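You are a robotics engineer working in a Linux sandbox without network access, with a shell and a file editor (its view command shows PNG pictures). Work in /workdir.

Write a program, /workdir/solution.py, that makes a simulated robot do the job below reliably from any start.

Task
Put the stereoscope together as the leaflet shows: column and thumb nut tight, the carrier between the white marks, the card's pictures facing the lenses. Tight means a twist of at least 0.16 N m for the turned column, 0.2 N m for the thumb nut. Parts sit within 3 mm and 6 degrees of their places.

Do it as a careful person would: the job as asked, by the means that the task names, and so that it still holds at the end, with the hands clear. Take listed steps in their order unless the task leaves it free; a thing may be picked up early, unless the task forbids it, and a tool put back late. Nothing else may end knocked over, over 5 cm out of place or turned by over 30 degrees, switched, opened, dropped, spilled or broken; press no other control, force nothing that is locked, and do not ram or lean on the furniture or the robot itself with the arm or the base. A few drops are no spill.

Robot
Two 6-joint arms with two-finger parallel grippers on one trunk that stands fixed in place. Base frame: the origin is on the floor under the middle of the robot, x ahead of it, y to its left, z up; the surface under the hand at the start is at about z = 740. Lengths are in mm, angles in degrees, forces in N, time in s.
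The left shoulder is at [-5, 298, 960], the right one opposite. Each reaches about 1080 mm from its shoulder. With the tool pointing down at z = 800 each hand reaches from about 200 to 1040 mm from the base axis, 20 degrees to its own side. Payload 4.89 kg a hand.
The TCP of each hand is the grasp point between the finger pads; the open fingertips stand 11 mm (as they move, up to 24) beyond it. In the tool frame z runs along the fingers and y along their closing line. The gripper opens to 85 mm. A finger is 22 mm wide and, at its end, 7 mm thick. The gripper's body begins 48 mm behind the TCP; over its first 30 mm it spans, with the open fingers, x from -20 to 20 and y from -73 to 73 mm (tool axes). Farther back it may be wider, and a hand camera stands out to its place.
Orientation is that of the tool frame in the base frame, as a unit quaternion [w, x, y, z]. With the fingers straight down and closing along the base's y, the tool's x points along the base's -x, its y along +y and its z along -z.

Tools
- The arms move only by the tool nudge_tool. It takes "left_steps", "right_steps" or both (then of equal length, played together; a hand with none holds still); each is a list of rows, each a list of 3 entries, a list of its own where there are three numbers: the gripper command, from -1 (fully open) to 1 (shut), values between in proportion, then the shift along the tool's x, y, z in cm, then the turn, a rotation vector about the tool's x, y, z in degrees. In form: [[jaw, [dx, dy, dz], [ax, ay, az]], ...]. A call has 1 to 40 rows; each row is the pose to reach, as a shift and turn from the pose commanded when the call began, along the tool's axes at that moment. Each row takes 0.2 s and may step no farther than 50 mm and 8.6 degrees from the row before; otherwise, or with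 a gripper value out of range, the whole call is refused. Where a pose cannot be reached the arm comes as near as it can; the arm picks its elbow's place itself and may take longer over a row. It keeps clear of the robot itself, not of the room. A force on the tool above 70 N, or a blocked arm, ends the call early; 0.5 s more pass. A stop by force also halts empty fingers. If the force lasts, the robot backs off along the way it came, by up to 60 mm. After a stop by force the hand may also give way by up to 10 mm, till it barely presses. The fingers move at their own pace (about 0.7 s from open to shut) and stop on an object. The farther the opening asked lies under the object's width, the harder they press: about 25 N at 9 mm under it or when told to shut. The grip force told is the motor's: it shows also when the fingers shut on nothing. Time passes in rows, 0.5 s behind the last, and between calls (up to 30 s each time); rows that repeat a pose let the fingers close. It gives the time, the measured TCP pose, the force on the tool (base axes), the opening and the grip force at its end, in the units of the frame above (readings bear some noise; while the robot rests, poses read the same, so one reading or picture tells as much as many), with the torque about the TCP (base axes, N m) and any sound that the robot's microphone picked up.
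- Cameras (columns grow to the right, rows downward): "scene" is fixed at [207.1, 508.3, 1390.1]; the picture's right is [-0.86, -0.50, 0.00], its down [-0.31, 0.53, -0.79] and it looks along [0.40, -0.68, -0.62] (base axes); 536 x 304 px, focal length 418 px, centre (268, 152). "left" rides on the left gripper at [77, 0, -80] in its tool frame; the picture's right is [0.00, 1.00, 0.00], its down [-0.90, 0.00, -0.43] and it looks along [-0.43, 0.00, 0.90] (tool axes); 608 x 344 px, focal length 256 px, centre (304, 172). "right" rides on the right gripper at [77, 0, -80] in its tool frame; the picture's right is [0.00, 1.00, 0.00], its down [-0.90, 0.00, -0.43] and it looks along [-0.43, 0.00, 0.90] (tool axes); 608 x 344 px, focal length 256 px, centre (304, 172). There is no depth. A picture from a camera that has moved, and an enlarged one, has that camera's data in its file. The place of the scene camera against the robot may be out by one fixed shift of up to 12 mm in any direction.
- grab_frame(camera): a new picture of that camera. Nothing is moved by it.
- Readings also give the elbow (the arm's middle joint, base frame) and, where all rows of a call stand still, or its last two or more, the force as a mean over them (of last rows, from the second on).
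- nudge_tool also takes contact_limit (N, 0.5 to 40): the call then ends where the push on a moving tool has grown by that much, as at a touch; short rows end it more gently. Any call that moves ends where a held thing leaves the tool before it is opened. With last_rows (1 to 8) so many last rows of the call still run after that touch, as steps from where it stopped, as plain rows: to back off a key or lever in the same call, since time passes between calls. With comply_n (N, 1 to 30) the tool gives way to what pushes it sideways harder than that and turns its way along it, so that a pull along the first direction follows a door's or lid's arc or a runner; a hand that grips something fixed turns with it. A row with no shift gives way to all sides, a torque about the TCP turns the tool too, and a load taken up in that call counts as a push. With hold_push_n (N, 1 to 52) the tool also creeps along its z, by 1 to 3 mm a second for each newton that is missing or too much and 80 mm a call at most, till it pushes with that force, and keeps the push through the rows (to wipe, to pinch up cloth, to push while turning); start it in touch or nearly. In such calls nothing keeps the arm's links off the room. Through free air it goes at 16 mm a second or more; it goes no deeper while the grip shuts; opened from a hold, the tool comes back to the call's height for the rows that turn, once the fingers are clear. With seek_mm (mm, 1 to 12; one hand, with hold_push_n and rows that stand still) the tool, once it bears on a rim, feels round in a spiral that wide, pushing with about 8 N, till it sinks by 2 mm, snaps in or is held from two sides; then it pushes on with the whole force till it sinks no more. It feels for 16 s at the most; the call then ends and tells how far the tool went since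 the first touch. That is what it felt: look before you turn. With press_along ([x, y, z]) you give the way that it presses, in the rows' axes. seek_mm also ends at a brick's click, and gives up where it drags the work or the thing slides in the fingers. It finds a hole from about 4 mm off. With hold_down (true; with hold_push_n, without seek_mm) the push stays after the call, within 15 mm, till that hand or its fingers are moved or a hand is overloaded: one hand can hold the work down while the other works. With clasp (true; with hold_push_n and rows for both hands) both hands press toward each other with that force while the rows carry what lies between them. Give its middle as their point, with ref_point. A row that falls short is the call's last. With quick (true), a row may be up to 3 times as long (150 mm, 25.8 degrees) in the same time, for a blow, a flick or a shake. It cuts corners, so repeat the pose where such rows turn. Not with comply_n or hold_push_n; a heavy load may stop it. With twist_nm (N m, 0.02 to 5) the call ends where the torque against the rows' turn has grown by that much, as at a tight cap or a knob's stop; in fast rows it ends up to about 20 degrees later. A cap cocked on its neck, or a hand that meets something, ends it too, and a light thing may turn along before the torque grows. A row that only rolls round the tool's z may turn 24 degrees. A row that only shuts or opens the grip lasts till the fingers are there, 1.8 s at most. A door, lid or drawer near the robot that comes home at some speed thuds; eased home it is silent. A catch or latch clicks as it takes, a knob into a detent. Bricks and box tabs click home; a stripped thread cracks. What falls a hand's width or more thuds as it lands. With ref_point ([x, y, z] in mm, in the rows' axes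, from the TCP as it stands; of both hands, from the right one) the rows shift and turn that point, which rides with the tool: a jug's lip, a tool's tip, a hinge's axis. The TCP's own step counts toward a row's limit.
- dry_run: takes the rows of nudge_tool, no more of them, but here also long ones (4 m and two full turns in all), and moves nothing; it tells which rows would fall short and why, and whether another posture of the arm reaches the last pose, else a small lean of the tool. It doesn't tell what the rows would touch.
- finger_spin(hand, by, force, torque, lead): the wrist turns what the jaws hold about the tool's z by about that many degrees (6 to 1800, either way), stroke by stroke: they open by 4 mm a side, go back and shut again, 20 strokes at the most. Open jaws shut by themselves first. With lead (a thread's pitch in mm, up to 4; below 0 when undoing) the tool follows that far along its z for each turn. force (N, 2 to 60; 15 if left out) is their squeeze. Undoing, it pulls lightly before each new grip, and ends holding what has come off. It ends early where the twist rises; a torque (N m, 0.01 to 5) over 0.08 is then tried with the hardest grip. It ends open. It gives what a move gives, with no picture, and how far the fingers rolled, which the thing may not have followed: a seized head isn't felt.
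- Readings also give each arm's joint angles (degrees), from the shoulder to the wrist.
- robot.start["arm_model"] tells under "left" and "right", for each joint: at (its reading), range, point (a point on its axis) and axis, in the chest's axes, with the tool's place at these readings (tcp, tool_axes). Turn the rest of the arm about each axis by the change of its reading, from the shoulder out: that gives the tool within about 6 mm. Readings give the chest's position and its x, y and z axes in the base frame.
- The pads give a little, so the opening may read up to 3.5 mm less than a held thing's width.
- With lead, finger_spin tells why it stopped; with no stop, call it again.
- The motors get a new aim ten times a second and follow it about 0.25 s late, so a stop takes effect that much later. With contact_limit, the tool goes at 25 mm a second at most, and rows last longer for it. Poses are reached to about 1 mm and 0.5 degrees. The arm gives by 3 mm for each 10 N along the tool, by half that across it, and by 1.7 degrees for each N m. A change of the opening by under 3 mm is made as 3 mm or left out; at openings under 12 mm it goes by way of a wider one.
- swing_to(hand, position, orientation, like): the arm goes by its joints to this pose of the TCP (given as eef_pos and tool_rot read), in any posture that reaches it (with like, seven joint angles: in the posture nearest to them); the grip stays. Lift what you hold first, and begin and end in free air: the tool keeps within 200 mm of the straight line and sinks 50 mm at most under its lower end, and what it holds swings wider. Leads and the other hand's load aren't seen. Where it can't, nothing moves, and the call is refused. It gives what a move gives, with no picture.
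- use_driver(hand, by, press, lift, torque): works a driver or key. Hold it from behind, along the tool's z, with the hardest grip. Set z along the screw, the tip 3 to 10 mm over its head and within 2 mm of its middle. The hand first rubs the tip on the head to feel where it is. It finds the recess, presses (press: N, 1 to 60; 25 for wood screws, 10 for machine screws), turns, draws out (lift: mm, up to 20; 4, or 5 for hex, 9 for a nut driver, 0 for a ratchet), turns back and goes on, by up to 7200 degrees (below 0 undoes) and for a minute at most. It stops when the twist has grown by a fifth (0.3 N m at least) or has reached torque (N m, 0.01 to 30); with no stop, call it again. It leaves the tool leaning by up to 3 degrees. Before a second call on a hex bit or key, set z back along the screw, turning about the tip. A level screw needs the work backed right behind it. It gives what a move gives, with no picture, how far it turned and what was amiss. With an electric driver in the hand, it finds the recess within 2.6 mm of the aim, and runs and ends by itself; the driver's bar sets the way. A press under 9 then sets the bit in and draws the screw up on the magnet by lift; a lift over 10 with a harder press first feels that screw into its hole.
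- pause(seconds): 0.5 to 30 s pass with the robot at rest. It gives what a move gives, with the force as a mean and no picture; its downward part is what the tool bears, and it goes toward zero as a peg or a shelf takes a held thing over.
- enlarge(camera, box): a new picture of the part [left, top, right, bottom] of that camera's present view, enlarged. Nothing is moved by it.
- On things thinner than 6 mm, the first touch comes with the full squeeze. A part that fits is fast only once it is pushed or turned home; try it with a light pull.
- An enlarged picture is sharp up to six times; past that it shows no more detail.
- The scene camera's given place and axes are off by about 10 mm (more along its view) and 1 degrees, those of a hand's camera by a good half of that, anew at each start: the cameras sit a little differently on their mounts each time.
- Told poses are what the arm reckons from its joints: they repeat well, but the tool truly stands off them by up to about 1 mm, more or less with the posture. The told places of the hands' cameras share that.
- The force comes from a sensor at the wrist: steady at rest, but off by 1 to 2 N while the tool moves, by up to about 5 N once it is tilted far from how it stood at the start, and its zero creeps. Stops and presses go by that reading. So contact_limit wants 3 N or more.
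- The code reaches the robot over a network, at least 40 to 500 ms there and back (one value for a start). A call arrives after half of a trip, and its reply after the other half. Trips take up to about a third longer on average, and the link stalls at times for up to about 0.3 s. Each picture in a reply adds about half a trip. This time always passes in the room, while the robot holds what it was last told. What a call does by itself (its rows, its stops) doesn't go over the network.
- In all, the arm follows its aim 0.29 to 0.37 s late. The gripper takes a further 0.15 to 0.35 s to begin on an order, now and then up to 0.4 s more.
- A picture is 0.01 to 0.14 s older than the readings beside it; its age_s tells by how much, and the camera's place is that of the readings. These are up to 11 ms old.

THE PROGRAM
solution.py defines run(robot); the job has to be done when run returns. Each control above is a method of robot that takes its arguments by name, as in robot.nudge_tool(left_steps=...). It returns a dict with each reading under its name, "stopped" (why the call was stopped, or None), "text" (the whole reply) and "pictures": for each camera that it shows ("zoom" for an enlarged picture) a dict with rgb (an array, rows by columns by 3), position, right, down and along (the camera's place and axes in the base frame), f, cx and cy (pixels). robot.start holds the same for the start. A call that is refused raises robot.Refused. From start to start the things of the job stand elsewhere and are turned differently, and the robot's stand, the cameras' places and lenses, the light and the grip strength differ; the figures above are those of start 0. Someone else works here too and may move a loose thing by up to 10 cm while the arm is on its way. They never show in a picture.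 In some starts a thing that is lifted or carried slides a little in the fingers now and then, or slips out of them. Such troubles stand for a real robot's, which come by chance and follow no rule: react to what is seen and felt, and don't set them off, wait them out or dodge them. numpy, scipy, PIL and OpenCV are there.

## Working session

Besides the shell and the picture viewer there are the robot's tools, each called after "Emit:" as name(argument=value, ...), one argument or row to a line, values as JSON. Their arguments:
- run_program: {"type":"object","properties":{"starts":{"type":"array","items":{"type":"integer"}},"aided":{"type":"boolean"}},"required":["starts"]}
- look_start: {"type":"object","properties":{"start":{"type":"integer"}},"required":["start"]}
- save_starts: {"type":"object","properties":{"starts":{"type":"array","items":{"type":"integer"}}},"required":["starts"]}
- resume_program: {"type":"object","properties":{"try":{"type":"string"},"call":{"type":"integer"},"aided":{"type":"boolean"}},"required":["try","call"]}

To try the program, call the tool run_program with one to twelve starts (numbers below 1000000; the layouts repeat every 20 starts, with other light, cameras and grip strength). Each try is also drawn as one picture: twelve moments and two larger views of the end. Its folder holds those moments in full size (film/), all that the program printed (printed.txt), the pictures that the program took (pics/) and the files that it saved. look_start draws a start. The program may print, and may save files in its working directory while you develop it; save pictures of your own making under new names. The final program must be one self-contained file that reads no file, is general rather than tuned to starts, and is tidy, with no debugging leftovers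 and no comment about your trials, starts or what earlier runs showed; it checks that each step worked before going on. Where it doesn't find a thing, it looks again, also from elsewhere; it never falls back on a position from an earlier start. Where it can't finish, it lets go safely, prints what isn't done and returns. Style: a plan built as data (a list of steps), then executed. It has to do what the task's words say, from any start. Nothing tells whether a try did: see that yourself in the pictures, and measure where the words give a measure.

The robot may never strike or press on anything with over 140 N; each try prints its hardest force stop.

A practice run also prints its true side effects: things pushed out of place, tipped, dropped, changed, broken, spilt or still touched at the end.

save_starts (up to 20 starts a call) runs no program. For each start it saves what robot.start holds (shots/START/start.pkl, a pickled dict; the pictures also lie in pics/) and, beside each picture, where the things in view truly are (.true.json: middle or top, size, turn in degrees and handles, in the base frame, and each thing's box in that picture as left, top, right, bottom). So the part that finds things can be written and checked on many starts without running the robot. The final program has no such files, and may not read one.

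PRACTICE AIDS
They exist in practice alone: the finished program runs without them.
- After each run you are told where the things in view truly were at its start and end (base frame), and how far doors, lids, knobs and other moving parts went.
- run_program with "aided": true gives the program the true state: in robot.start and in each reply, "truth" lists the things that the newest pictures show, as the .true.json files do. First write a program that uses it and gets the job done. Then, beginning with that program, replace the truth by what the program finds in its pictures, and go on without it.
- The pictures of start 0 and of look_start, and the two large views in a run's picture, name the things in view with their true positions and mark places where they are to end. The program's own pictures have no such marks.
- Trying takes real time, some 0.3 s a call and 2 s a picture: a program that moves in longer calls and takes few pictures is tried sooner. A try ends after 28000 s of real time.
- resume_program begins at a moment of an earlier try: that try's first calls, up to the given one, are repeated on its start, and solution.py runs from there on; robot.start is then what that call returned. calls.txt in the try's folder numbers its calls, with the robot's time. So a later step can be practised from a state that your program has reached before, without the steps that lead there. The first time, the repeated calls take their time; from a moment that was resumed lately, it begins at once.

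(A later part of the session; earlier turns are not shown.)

View /workdir/runs/030_start1/film.png

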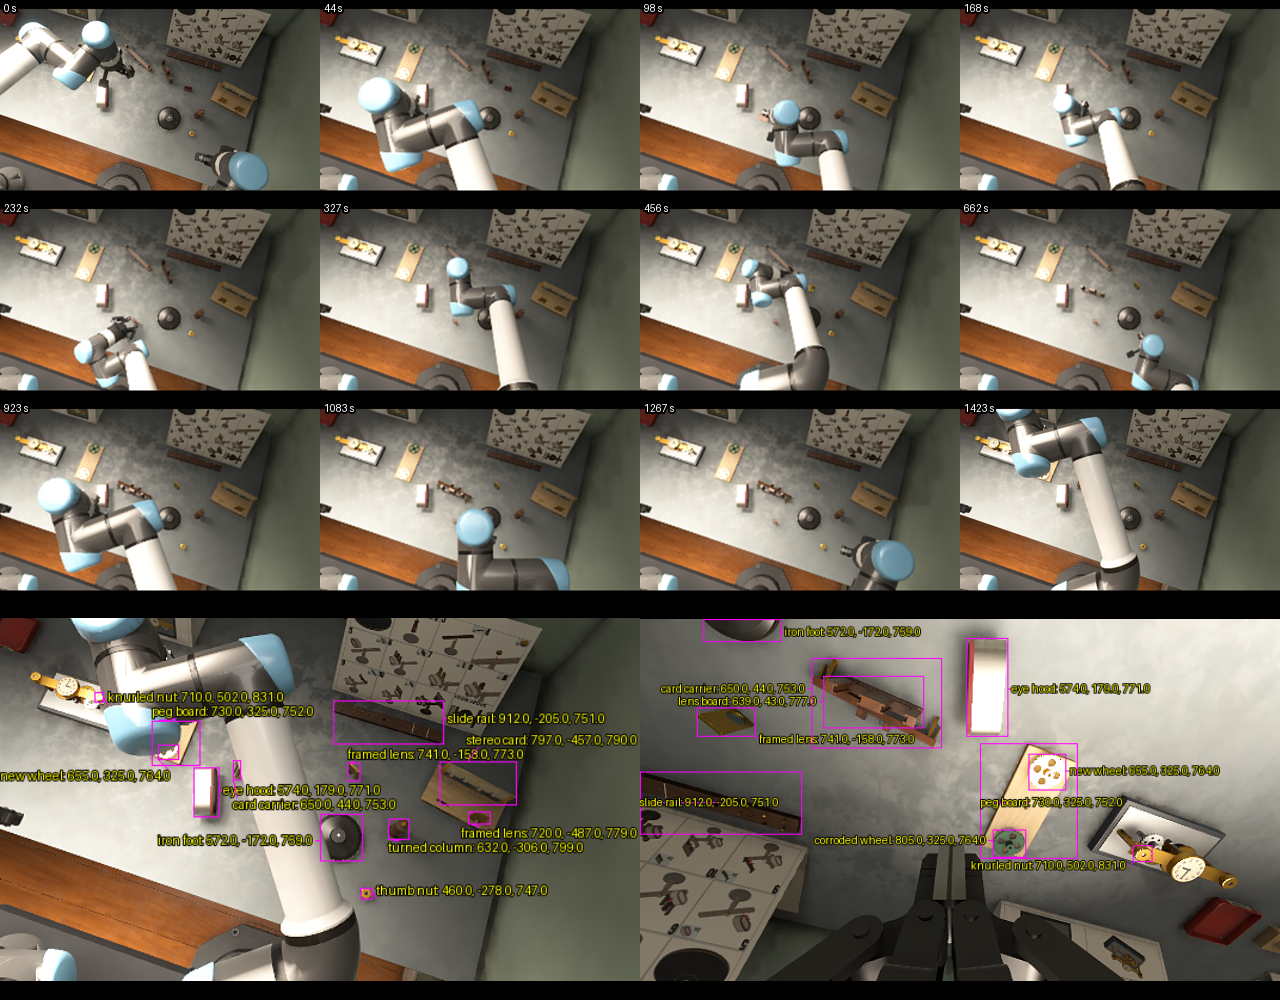

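```bash
cd /workdir; wc -l dev/src/*; cat dev/src/10_geom* dev/src/15_parts*
```

```text
   264 dev/src/10_geom.py
   185 dev/src/15_parts.py
   263 dev/src/20_vision.py
   261 dev/src/25_hand.py
   188 dev/src/30_search.py
   252 dev/src/40_room.py
   274 dev/src/50_bench.py
   342 dev/src/60_job.py
  2029 total
"""Assembles the stereoscope as its leaflet shows. Lengths are in mm, angles in degrees, poses 4 x 4 matrices."""
import collections
import contextlib
import copy
import functools
import itertools
from dataclasses import dataclass, field, replace

import cv2
import numpy as np
from scipy import ndimage
from scipy.linalg import block_diag
from scipy.spatial import ConvexHull
from scipy.spatial.distance import cdist
from scipy.spatial.transform import Rotation

# ----------------------------------------------------------------------------------------------------------------
# Poses
# ----------------------------------------------------------------------------------------------------------------

TABLE = 740.0
UP = np.array([0.0, 0.0, 1.0])
inv = np.linalg.inv
norm = np.linalg.norm


def frame(position=(0, 0, 0), axes=np.eye(3)):
    pose = np.eye(4)
    pose[:3, :3], pose[:3, 3] = axes, position
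    return pose


def shift(x=0.0, y=0.0, z=0.0):
    return frame((x, y, z))


def turn(x=0.0, y=0.0, z=0.0):
    return frame(axes=Rotation.from_rotvec([x, y, z], degrees=True).as_matrix())


def from_vector(v):
    """The pose of a shift and a rotation vector."""
    return shift(*v[:3]) @ turn(*v[3:])


def to_vector(pose):
    return np.r_[pose[:3, 3], Rotation.from_matrix(pose[:3, :3]).as_rotvec(degrees=True)]


def apply(pose, points):
    return np.asarray(points, float) @ pose[:3, :3].T + pose[:3, 3]


def unit(v):
    return v / np.maximum(norm(v, axis=-1, keepdims=True), 1e-9)


def angle(a, b):
    return float(np.degrees(np.arccos(np.clip(unit(a) @ unit(b), -1, 1))))


def heading(v):
    return float(np.degrees(np.arctan2(v[1], v[0])))


def raised(pose, height):
    return shift(z=height) @ pose


def levelled(pose, z):
    return shift(*pose[:2, 3], z) @ turn(z=heading(pose[:3, 0]))


def apart(a, b):
    """The distance between two poses as seen from above."""
    return norm(a[:2, 3] - b[:2, 3])


def gap(a, b):
    """The distance and the angle between two poses."""
    v = to_vector(inv(a) @ b)
    return norm(v[:3]), norm(v[3:])


def between(a, b, step=45.0, swing=8.0):
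    """Evenly spaced poses on the straight way from a (left out) to b."""
    v = to_vector(inv(a) @ b)
    count = int(max(1, np.ceil(norm(v[:3]) / step), np.ceil(norm(v[3:]) / swing)))
    return [a @ from_vector(v * i / count) for i in range(1, count + 1)]


# ----------------------------------------------------------------------------------------------------------------
# Shapes
# ----------------------------------------------------------------------------------------------------------------

class Piece:
    """A convex solid of one material."""

    def __init__(self, points, material, bevel=0.0):
        points = np.array(points, float)
        hull = ConvexHull(points)
        self.material, self.bevel = material, bevel
        self.points = points[hull.vertices]
        self.planes = hull.equations[np.unique(np.round(hull.equations, 3) + 0.0, axis=0, return_index=True)[1]]
        self.triangles, self.normals = points[hull.simplices], hull.equations[:, :3]
        self.edges = [(*points[np.delete(hull.simplices[i], k)], self.normals[i], self.normals[j])
                      for i, neighbours in enumerate(hull.neighbors) for k, j in enumerate(neighbours)
                      if j > i and self.normals[i] @ self.normals[j] < 0.99999]
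        self.low, self.high = self.points.min(0), self.points.max(0)
        self.middle = (self.low + self.high) / 2
        self.radius = norm(self.points - self.middle, axis=1).max()

    def distance(self, points):
        """A lower bound of the distance from the solid; below zero inside."""
        return (points @ self.planes[:, :3].T + self.planes[:, 3]).max(-1)

    def hides(self, points, eye):
        """Which of the points the solid hides from the eye."""
        at_points = points @ self.planes[:, :3].T + self.planes[:, 3]
        at_eye = self.planes[:, :3] @ eye + self.planes[:, 3]
        with np.errstate(divide='ignore', invalid='ignore'):
            crossing = at_points / (at_points - at_eye)
        enter = np.where(at_points > 0, np.where(at_eye > 0, 2.0, crossing), 0.0).max(1)
        leave = np.where((at_points <= 0) & (at_eye > 0), crossing, 1.0).min(1)
        return enter < leave


def box(x, y, z, material, bevel=0.0):
    """A box from its three ranges; a single number stands for a range from minus that to plus that."""
    return Piece(list(itertools.product(*[(-r, r) if np.isscalar(r) else r for r in (x, y, z)])), material, bevel)


def circle(radius, z, x=0.0, y=0.0, sides=32):
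    a = (np.arange(sides) + 0.5) * 2 * np.pi / sides
    return np.c_[x + radius * np.cos(a), y + radius * np.sin(a), np.full(sides, z)]


def lathe(profile, material, x=0.0, y=0.0, sides=32):
    """A turned solid from (radius, height) pairs."""
    return Piece(np.vstack([circle(r, z, x, y, sides) for r, z in profile]), material)


def painted(points, normal, closed=False):
    """The edges of a line that is drawn on a face."""
    points, normal = np.array(points, float), np.array(normal, float)
    return [(a, b, normal, normal) for a, b in zip(points, np.roll(points, -1, 0))][:None if closed else -1]


class Shape:
    """Convex pieces, with points spread along their edges and over their skin."""

    def __init__(self, pieces, lines=(), spacing=1.5):
        self.pieces = pieces
        self.corners = np.vstack([p.points for p in pieces])
        self.low, self.high = self.corners.min(0), self.corners.max(0)
        self.middle, self.radius = (self.low + self.high) / 2, norm(self.high - self.low) / 2
        self._spread_edges(lines, spacing)
        self._spread_skin(2 * spacing)
        self.sparse = np.vstack([self.corners[::1 + len(self.corners) // 120], self.skin[::1 + len(self.skin) // 150]])

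    def distance(self, points, without=None):
        return np.min([p.distance(points) for p in self.pieces if p is not without] + [np.full(len(points), 1e3)], 0)

    def _spread_edges(self, lines, spacing):
        rows = []
        for piece in [None] + self.pieces:
            found = []
            for a, b, left, right in (piece.edges if piece else lines):
                count = int(max(1, round(norm(b - a) / spacing)))
                sharp = not piece or left @ right < 0.85
                found += [np.r_[a + (b - a) * (i + 0.5) / count, unit(b - a), left, right, sharp,
                                piece.bevel if piece and sharp else 0.0] for i in range(count)]
            found = np.array(found).reshape(-1, 14)
            if piece:
                at, left, right = found[:, :3], found[:, 6:9], found[:, 9:12]
                for probe in (2 * left - right, 2 * right - left, left + right):
                    found[self.distance(at + 0.2 * probe, piece) < 0, 12] = -1
            rows.append(found[found[:, 12] >= 0])
        rows = np.vstack(rows)
        self.at, self.along, self.left, self.right = np.split(rows[:, :12], 4, 1)
        self.sharp, self.bevel = rows[:, 12] > 0, rows[:, 13]

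    def _spread_skin(self, spacing):
        chance = np.random.default_rng(0)
        skin, normals, materials = [], [], []
        for piece in self.pieces:
            t = piece.triangles
            area = norm(np.cross(t[:, 1] - t[:, 0], t[:, 2] - t[:, 0]), axis=1) / 2
            picks = chance.choice(len(t), int(area.sum() / spacing ** 2) + 4, p=area / area.sum())
            points = np.einsum('nk,nkd->nd', chance.dirichlet([1, 1, 1], len(picks)), t[picks])
            bare = self.distance(points + 0.2 * piece.normals[picks], piece) > 0
            skin.append(points[bare])
            normals.append(piece.normals[picks][bare])
            materials += [piece.material] * int(bare.sum())
        self.skin, self.skin_normals, self.skin_materials = np.vstack(skin), np.vstack(normals), np.array(materials)

    def hides(self, points, eye):
        covered = np.zeros(len(points), bool)
        rays = eye - points
        lengths = np.maximum((rays ** 2).sum(1), 1e-9)

        def passing(thing):
            offsets = thing.middle - points
            nearest = np.clip((offsets * rays).sum(1) / lengths, 0, 1)
            return ((offsets - nearest[:, None] * rays) ** 2).sum(1) < thing.radius ** 2

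        for piece in self.pieces if passing(self).any() else ():
            near = ~covered & passing(piece)
            if near.any():
                covered[near] = piece.hides(points[near], eye)
        return covered

    def outline(self, eye):
        """The edge points that show from the eye: their places, directions, numbers, and which lie on a contour."""
        sight = unit(eye - self.at)
        left, right = (self.left * sight).sum(1), (self.right * sight).sum(1)
        contour = left * right < 0
        index = np.flatnonzero(contour | (self.sharp & (left > 0.08) & (right > 0.08)))
        outward = unit(self.left[index] + self.right[index])
        index, outward = (a[~self.hides(self.at[index] + 0.25 * outward, eye)] for a in (index, outward))
        across = unit(np.cross(self.along[index], sight[index]))
        across *= np.sign((across * outward).sum(1))[:, None]
        rounded = np.where(contour[index, None], across, outward) - self.left[index] - self.right[index]
        return self.at[index] + self.bevel[index, None] * rounded, self.along[index], index, contour[index]


@dataclass(eq=False)
class Body:
    """A shape at a pose."""
    shape: Shape
    pose: np.ndarray
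    kind: str = ''

    @property
    def middle(self):
        return apply(self.pose, self.shape.middle)

    def balls(self, pose=None):
        """Points all over the body, at its own pose or another, as balls of no size."""
        points = apply(self.pose if pose is None else pose, self.shape.sparse)
        return np.c_[points, np.zeros(len(points))]

    def clearance(self, balls):
        """The least distance from balls (rows of x, y, z, radius), as far as it is under 40 mm."""
        points, radii, least = apply(inv(self.pose), balls[:, :3]), balls[:, 3], 40.0
        near = norm(np.clip(points, self.shape.low, self.shape.high) - points, axis=1) - radii < least
        points, radii = points[near], radii[near]
        for piece in self.shape.pieces if len(points) else ():
            boxed = norm(np.clip(points, piece.low, piece.high) - points, axis=1) - radii
            near = boxed < least
            if near.any():
                least = min(least, np.maximum(piece.distance(points[near]) - radii[near], boxed[near]).min())
        return least


def hidden(points, eye, screens):
    """Which of the points the bodies hide from the eye."""
    covered = np.zeros(len(points), bool)
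    for body in screens:
        back = inv(body.pose)
        covered |= body.shape.hides(apply(back, points), apply(back, eye))
    return covered


# ----------------------------------------------------------------------------------------------------------------
# The parts. Each has its origin in the middle of its underside, z up and x along the rail, from the hood to the card.
# ----------------------------------------------------------------------------------------------------------------

SIDES = (-1, 1)
HOOD_X, BOARD_X, FIN_X, CARRIER_X = -118.0, -85.0, -53.0, 100.0
PINS = [(x, side * 9.0) for x in (HOOD_X, BOARD_X) for side in SIDES] + [(FIN_X + side * 10, 0) for side in SIDES]
LENS_Y = 31.0


def mirrored(low, high):
    return [(low, high), (-high, -low)]


def oval(x, half_width, half_height):
    a = np.arange(40) * 2 * np.pi / 40
    c, s = np.cos(a).round(9), np.sin(a).round(9)
    return np.c_[np.full(40, x), half_width * np.sign(c) * abs(c) ** 0.55, 37 + half_height * np.sign(s) * abs(s) ** 0.55]


def make_shapes():
    foot = Shape([lathe([(59.5, 0), (59.5, 11), (51, 16), (21, 24)], 'iron', sides=48),
                  lathe([(19, 24), (18, 26)], 'iron'),
                  lathe([(4, 26), (4, 37), (3.2, 38)], 'steel', sides=16)], spacing=2.0)
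    column = Shape([lathe([(18.3, 0), (18.3, 7), (13, 13)], 'wood'),
                    lathe([(13, 13), (13, 16), (16, 29), (16, 51), (10.7, 78)], 'wood'),
                    lathe([(10.7, 78), (15, 86), (15, 94)], 'wood'),
                    lathe([(3.8, 94), (3.8, 117), (3, 118)], 'brass', sides=16)])
    marks = [line for x in (79, 81, 119, 121) for line in painted([(x, -15, 12), (x, 15, 12)], UP)]
    rail = Shape([box((-140, 160), 16, (0, 12), 'wood', 0.5)]
                 + [lathe([(2.3, 12), (2.3, 19), (1.3, 22)], 'brass', x, y, 12) for x, y in PINS],
                 marks + painted(circle(4.5, 12, sides=16), UP, True), spacing=2.0)
    nut = Shape([lathe([(13.3, 3), (13.3, 13), (12.5, 14)], 'brass'), lathe([(9, 0), (9, 3)], 'brass')],
                painted(circle(4.2, 14, sides=16), UP, True))
    hood = Shape([Piece(np.vstack([oval(x, 61, 24.5) for x in (-17.5, 23.5)]), 'tin'),
                  Piece(np.vstack([oval(x, 61, 24.5) for x in (-23.5, -17.5)]), 'felt'),
                  box(20, 20, (0, 13), 'wood', 0.5)], spacing=2.0)
    board = Shape([box(10.5, 60, (0, 12), 'wood', 0.5), box(7, 60, (12, 20), 'wood', 0.5),
                   box(7, 13.5, (20, 74), 'wood', 0.5)]
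                  + [box(7, y, (20, 74), 'wood', 0.5) for y in mirrored(48.5, 60)]
                  + [box(x, y, (20, 74), 'wood', 0.3) for x in mirrored(3.5, 7)
                     for y in mirrored(13.5, 17.5) + mirrored(44.5, 48.5)])
    window = [circle(12.8, 0, sides=24)[:, [2, 0, 1]] + (side * 3, 0, 19) for side in SIDES]
    lens = Shape([box(3, 17, (0, 66), 'brass', 0.5)],
                 [line for ring, side in zip(window, SIDES) for line in painted(ring, (side, 0, 0), True)])
    lens.skin_materials[(abs(lens.skin[:, 0]) > 2.9) & (norm(lens.skin[:, 1:] - (0, 19), axis=1) < 12.8)] = 'glass'
    arch = [(side * (7 + 12 * np.cos(a)), y, 48 + 12 * np.sin(a))
            for side in SIDES for y in (-3, 3) for a in np.linspace(0, np.pi / 2, 7)]
    fin = Shape([box(19, 9, (0, 12), 'wood', 0.5),
                 Piece(arch + list(itertools.product((-19, 19), (-3, 3), [12])), 'wood', 0.5)])
    clip = [(1.5, 24), (4.4, 24), (4.4, 58), (4, 58), (1.5, 50)]
    carrier = Shape([box(11, 96, (12, 24), 'wood', 0.8)]
                    + [box(19, y, (0, 12), 'wood', 0.8) for y in mirrored(17, 24)]
                    + [Piece([(side * x, y, z) for x, z in clip for y in ys], 'brass')
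                       for side in SIDES for ys in mirrored(79.5, 85.5)]
                    + [box(4, y, (24, 46), 'brass') for y in mirrored(91, 94)], spacing=2.0)
    card = Shape([box(0.8, 89, (0, 89), 'pasteboard')], spacing=2.5)
    holder = Shape([box(52, 98, (0, 16), 'beech')], spacing=3.0)
    leaflet = Shape([Piece([(x, side * 210, z) for side in SIDES for x, z in ((0, 0), (153, 265), (193, 0))], 'paper')],
                    spacing=8.0)
    return dict(leaflet=leaflet, foot=foot, column=column, rail=rail, nut=nut, hood=hood, board=board,
                lens=lens, fin=fin, carrier=carrier, card=card, holder=holder)


SHAPES = make_shapes()

# The hues of each material against those of the table, and how much they vary.
COLOURS = dict(wood=((0.32, 0.21, -0.75), (0.12, 0.12, 0.5)), brass=((0.24, 0.70, -0.6), (0.12, 0.22, 0.5)),
               beech=((0.21, 0.31, -0.25), (0.07, 0.10, 0.4)), iron=((0.05, 0.06, -0.75), (0.08, 0.10, 0.35)),
               tin=((0.04, 0.04, 0.3), (0.07, 0.10, 0.6)), felt=((0.50, 0.03, -0.3), (0.18, 0.12, 0.6)),
               paper=((0.06, 0.06, 0.35), (0.08, 0.10, 0.4)), pasteboard=((0.14, 0.28, -0.2), (0.2, 0.25, 0.5)))


@dataclass(frozen=True)
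class Hold:
    """A way to grip a part: a point of it, the closing line, the width there and how far the tips go past the point.

    A leaning hand is set back sideways by aside, so that the lower corners of its pads take a part that lies flat.
    """
    point: tuple
    closing: tuple
    width: float
    reach: float
    cost: float = 0.0
    leans: tuple = (0, 12, -12, 24, -24, 36, -36)
    fitting: bool = True
    aside: float = 0.0

    @property
    def approach(self):
        """The opening with which the fingers come and go."""
        return round(max(self.width + 14, 20))

    def tool(self, lean, flip):
        """The tool's pose in the part's frame, leaning about the closing line."""
        y = np.array(self.closing, float) * flip
        z = Rotation.from_rotvec(np.array(self.closing, float) * lean, degrees=True).apply(-UP)
        offset = z * (self.reach - fingertip(self.width)) - np.cross(self.closing, z) * self.aside * np.sign(lean)
        return frame(self.point + offset, np.c_[np.cross(y, z), y, z])


def turning(point, closing, width, reach, aside=0.0, leans=(30, 38, 45, 52, 60, 75, 90)):
    """A hold with which a part that has fallen over can be moved, and turned by a quarter about the closing line."""
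    return Hold(point, closing, width, reach, 1.0, tuple(side * lean for lean in leans for side in SIDES), False, aside)


X, Y = (1, 0, 0), (0, 1, 0)
HOLDS = dict(
    column=[Hold((0, 0, 75), Y, 30, 18, leans=(0,)), turning((0, 0, 42), Y, 32, 8, leans=(0, 15, 30, 45, 52, 60, 75, 90))],
    rail=[Hold((x, 0, 8), Y, 32, reach, abs(x - 12) / 60 + (5.5 - reach) / 10)
          for x in (12, 35, -15, 60) for reach in (5.5, 3, 0.5)],
    nut=[Hold((0, 0, 9), Y, 26.5, 5.5, leans=(0,)), turning((0, 0, 8), Y, 26.5, 3, -4, (0, 15, 30, 38, 45, 52, 90)),
         turning((0, 0, 6), Y, 26.5, 3, 4, (128, 135, 142, 150, 180))],
    hood=[Hold((0, 0, 60), X, 47, reach, (26 - reach) / 60) for reach in (26, 14)],
    board=[Hold((0, 0, 69), X, 14, reach, (5 - reach) / 5) for reach in (5, 3, 1)]
    + [turning((0, 0, 44), Y, 35, 5.5, 5.5)],
    lens=[Hold((0, 0, 60), X, 6, reach, (11 - reach) / 30) for reach in (11, 4, 2, 0)]
    + [turning((0, 0, 33), Y, 34, 1.5, 9)],
    fin=[Hold((0, 0, 46), Y, 6, reach, (12 - reach) / 30) for reach in (12, 4)]
    + [turning((0, 0, 24), X, 38, 4.5, 6), turning((0, 0, 36), Y, 6, 6)],
    carrier=[Hold((0, y, 19), X, 22, reach, abs(y) / 60 + (4.5 - reach) / 5)
             for y, reach in ((0, 4.5), (0, 2), (42, 4.5), (-42, 4.5))]
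    + [turning((0, side * 86.75, 44), Y, 14.5, 4, 5, (46, 50, 54, 58, 62, 90, 108)) for side in SIDES],
    card=[Hold((0, y, 78), X, 1.6, 10, abs(y) / 60) for y in (0, 30, -30)])
TURNS = dict(column=12, nut=12, foot=12, board=2, lens=2, fin=2, carrier=2, holder=2)
SLOTS = dict(lens=[(-35, 45, 6), (-35, -45, 6)], card=[(35, 0, 6)])
FALLS = dict(column=[X], nut=[X, UP], rail=[Y, (0, -1, 0), UP], hood=[X, (-1, 0, 0), UP], board=[X], lens=[X], fin=[Y, X],
             carrier=[X], card=[X])


def likenesses(kind):
    """The turns about its upright axis that leave a part looking the same."""
    count = TURNS.get(kind, 1)
    return [turn(z=360 * i / count) for i in range(count)]


@dataclass(frozen=True)
class Step:
    """A step of the leaflet: a part goes down by depth onto its base, where it then sits at seat.

    Twist is the torque that it is to be tightened to; berth is how far along the rail it keeps off on its way there.
    """
    part: str
    base: str
    seat: tuple
    depth: float
    twist: float = 0.0
    berth: float = 0.0

    @property
    def rise(self):
        """How far above its seat or its resting place the part is clear of it."""
        return max(self.depth + 14, 30)

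    @property
    def slack(self):
        """How far above its seat the part may seem to stop when it has gone in."""
        return self.depth - 2.5 if self.twist else min(self.depth / 2, 7)


PLAN = [Step('column', 'foot', (0, 0, 26), 12, twist=0.16),
        Step('rail', 'column', (0, 0, 94), 24),
        Step('nut', 'column', (0, 0, 106), 12, twist=0.2),
        Step('hood', 'rail', (HOOD_X, 0, 12), 10),
        Step('board', 'rail', (BOARD_X, 0, 12), 10, berth=6),
        Step('lens 1', 'board', (0, LENS_Y, 20), 54),
        Step('lens 2', 'board', (0, -LENS_Y, 20), 54),
        Step('fin', 'rail', (FIN_X, 0, 12), 10, berth=5),
        Step('carrier', 'rail', (CARRIER_X, 0, 0), 12),
        Step('card', 'carrier', (0, 0, 24), 34)]
STEPS = {step.part: step for step in PLAN}
PITCH = 1.25


def seat_height(name):
    return seat_height(STEPS[name].base) + STEPS[name].seat[2] if name in STEPS else TABLE


def seat_of(step, bodies, bearing):
    """The pose that a step's part is to have; the rail, which can turn on the column, gets the given bearing."""
    seat = levelled(bodies[step.base].pose @ shift(*step.seat), seat_height(step.part))
    return shift(*seat[:3, 3]) @ turn(z=bearing) if step.part == 'rail' else seat
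```

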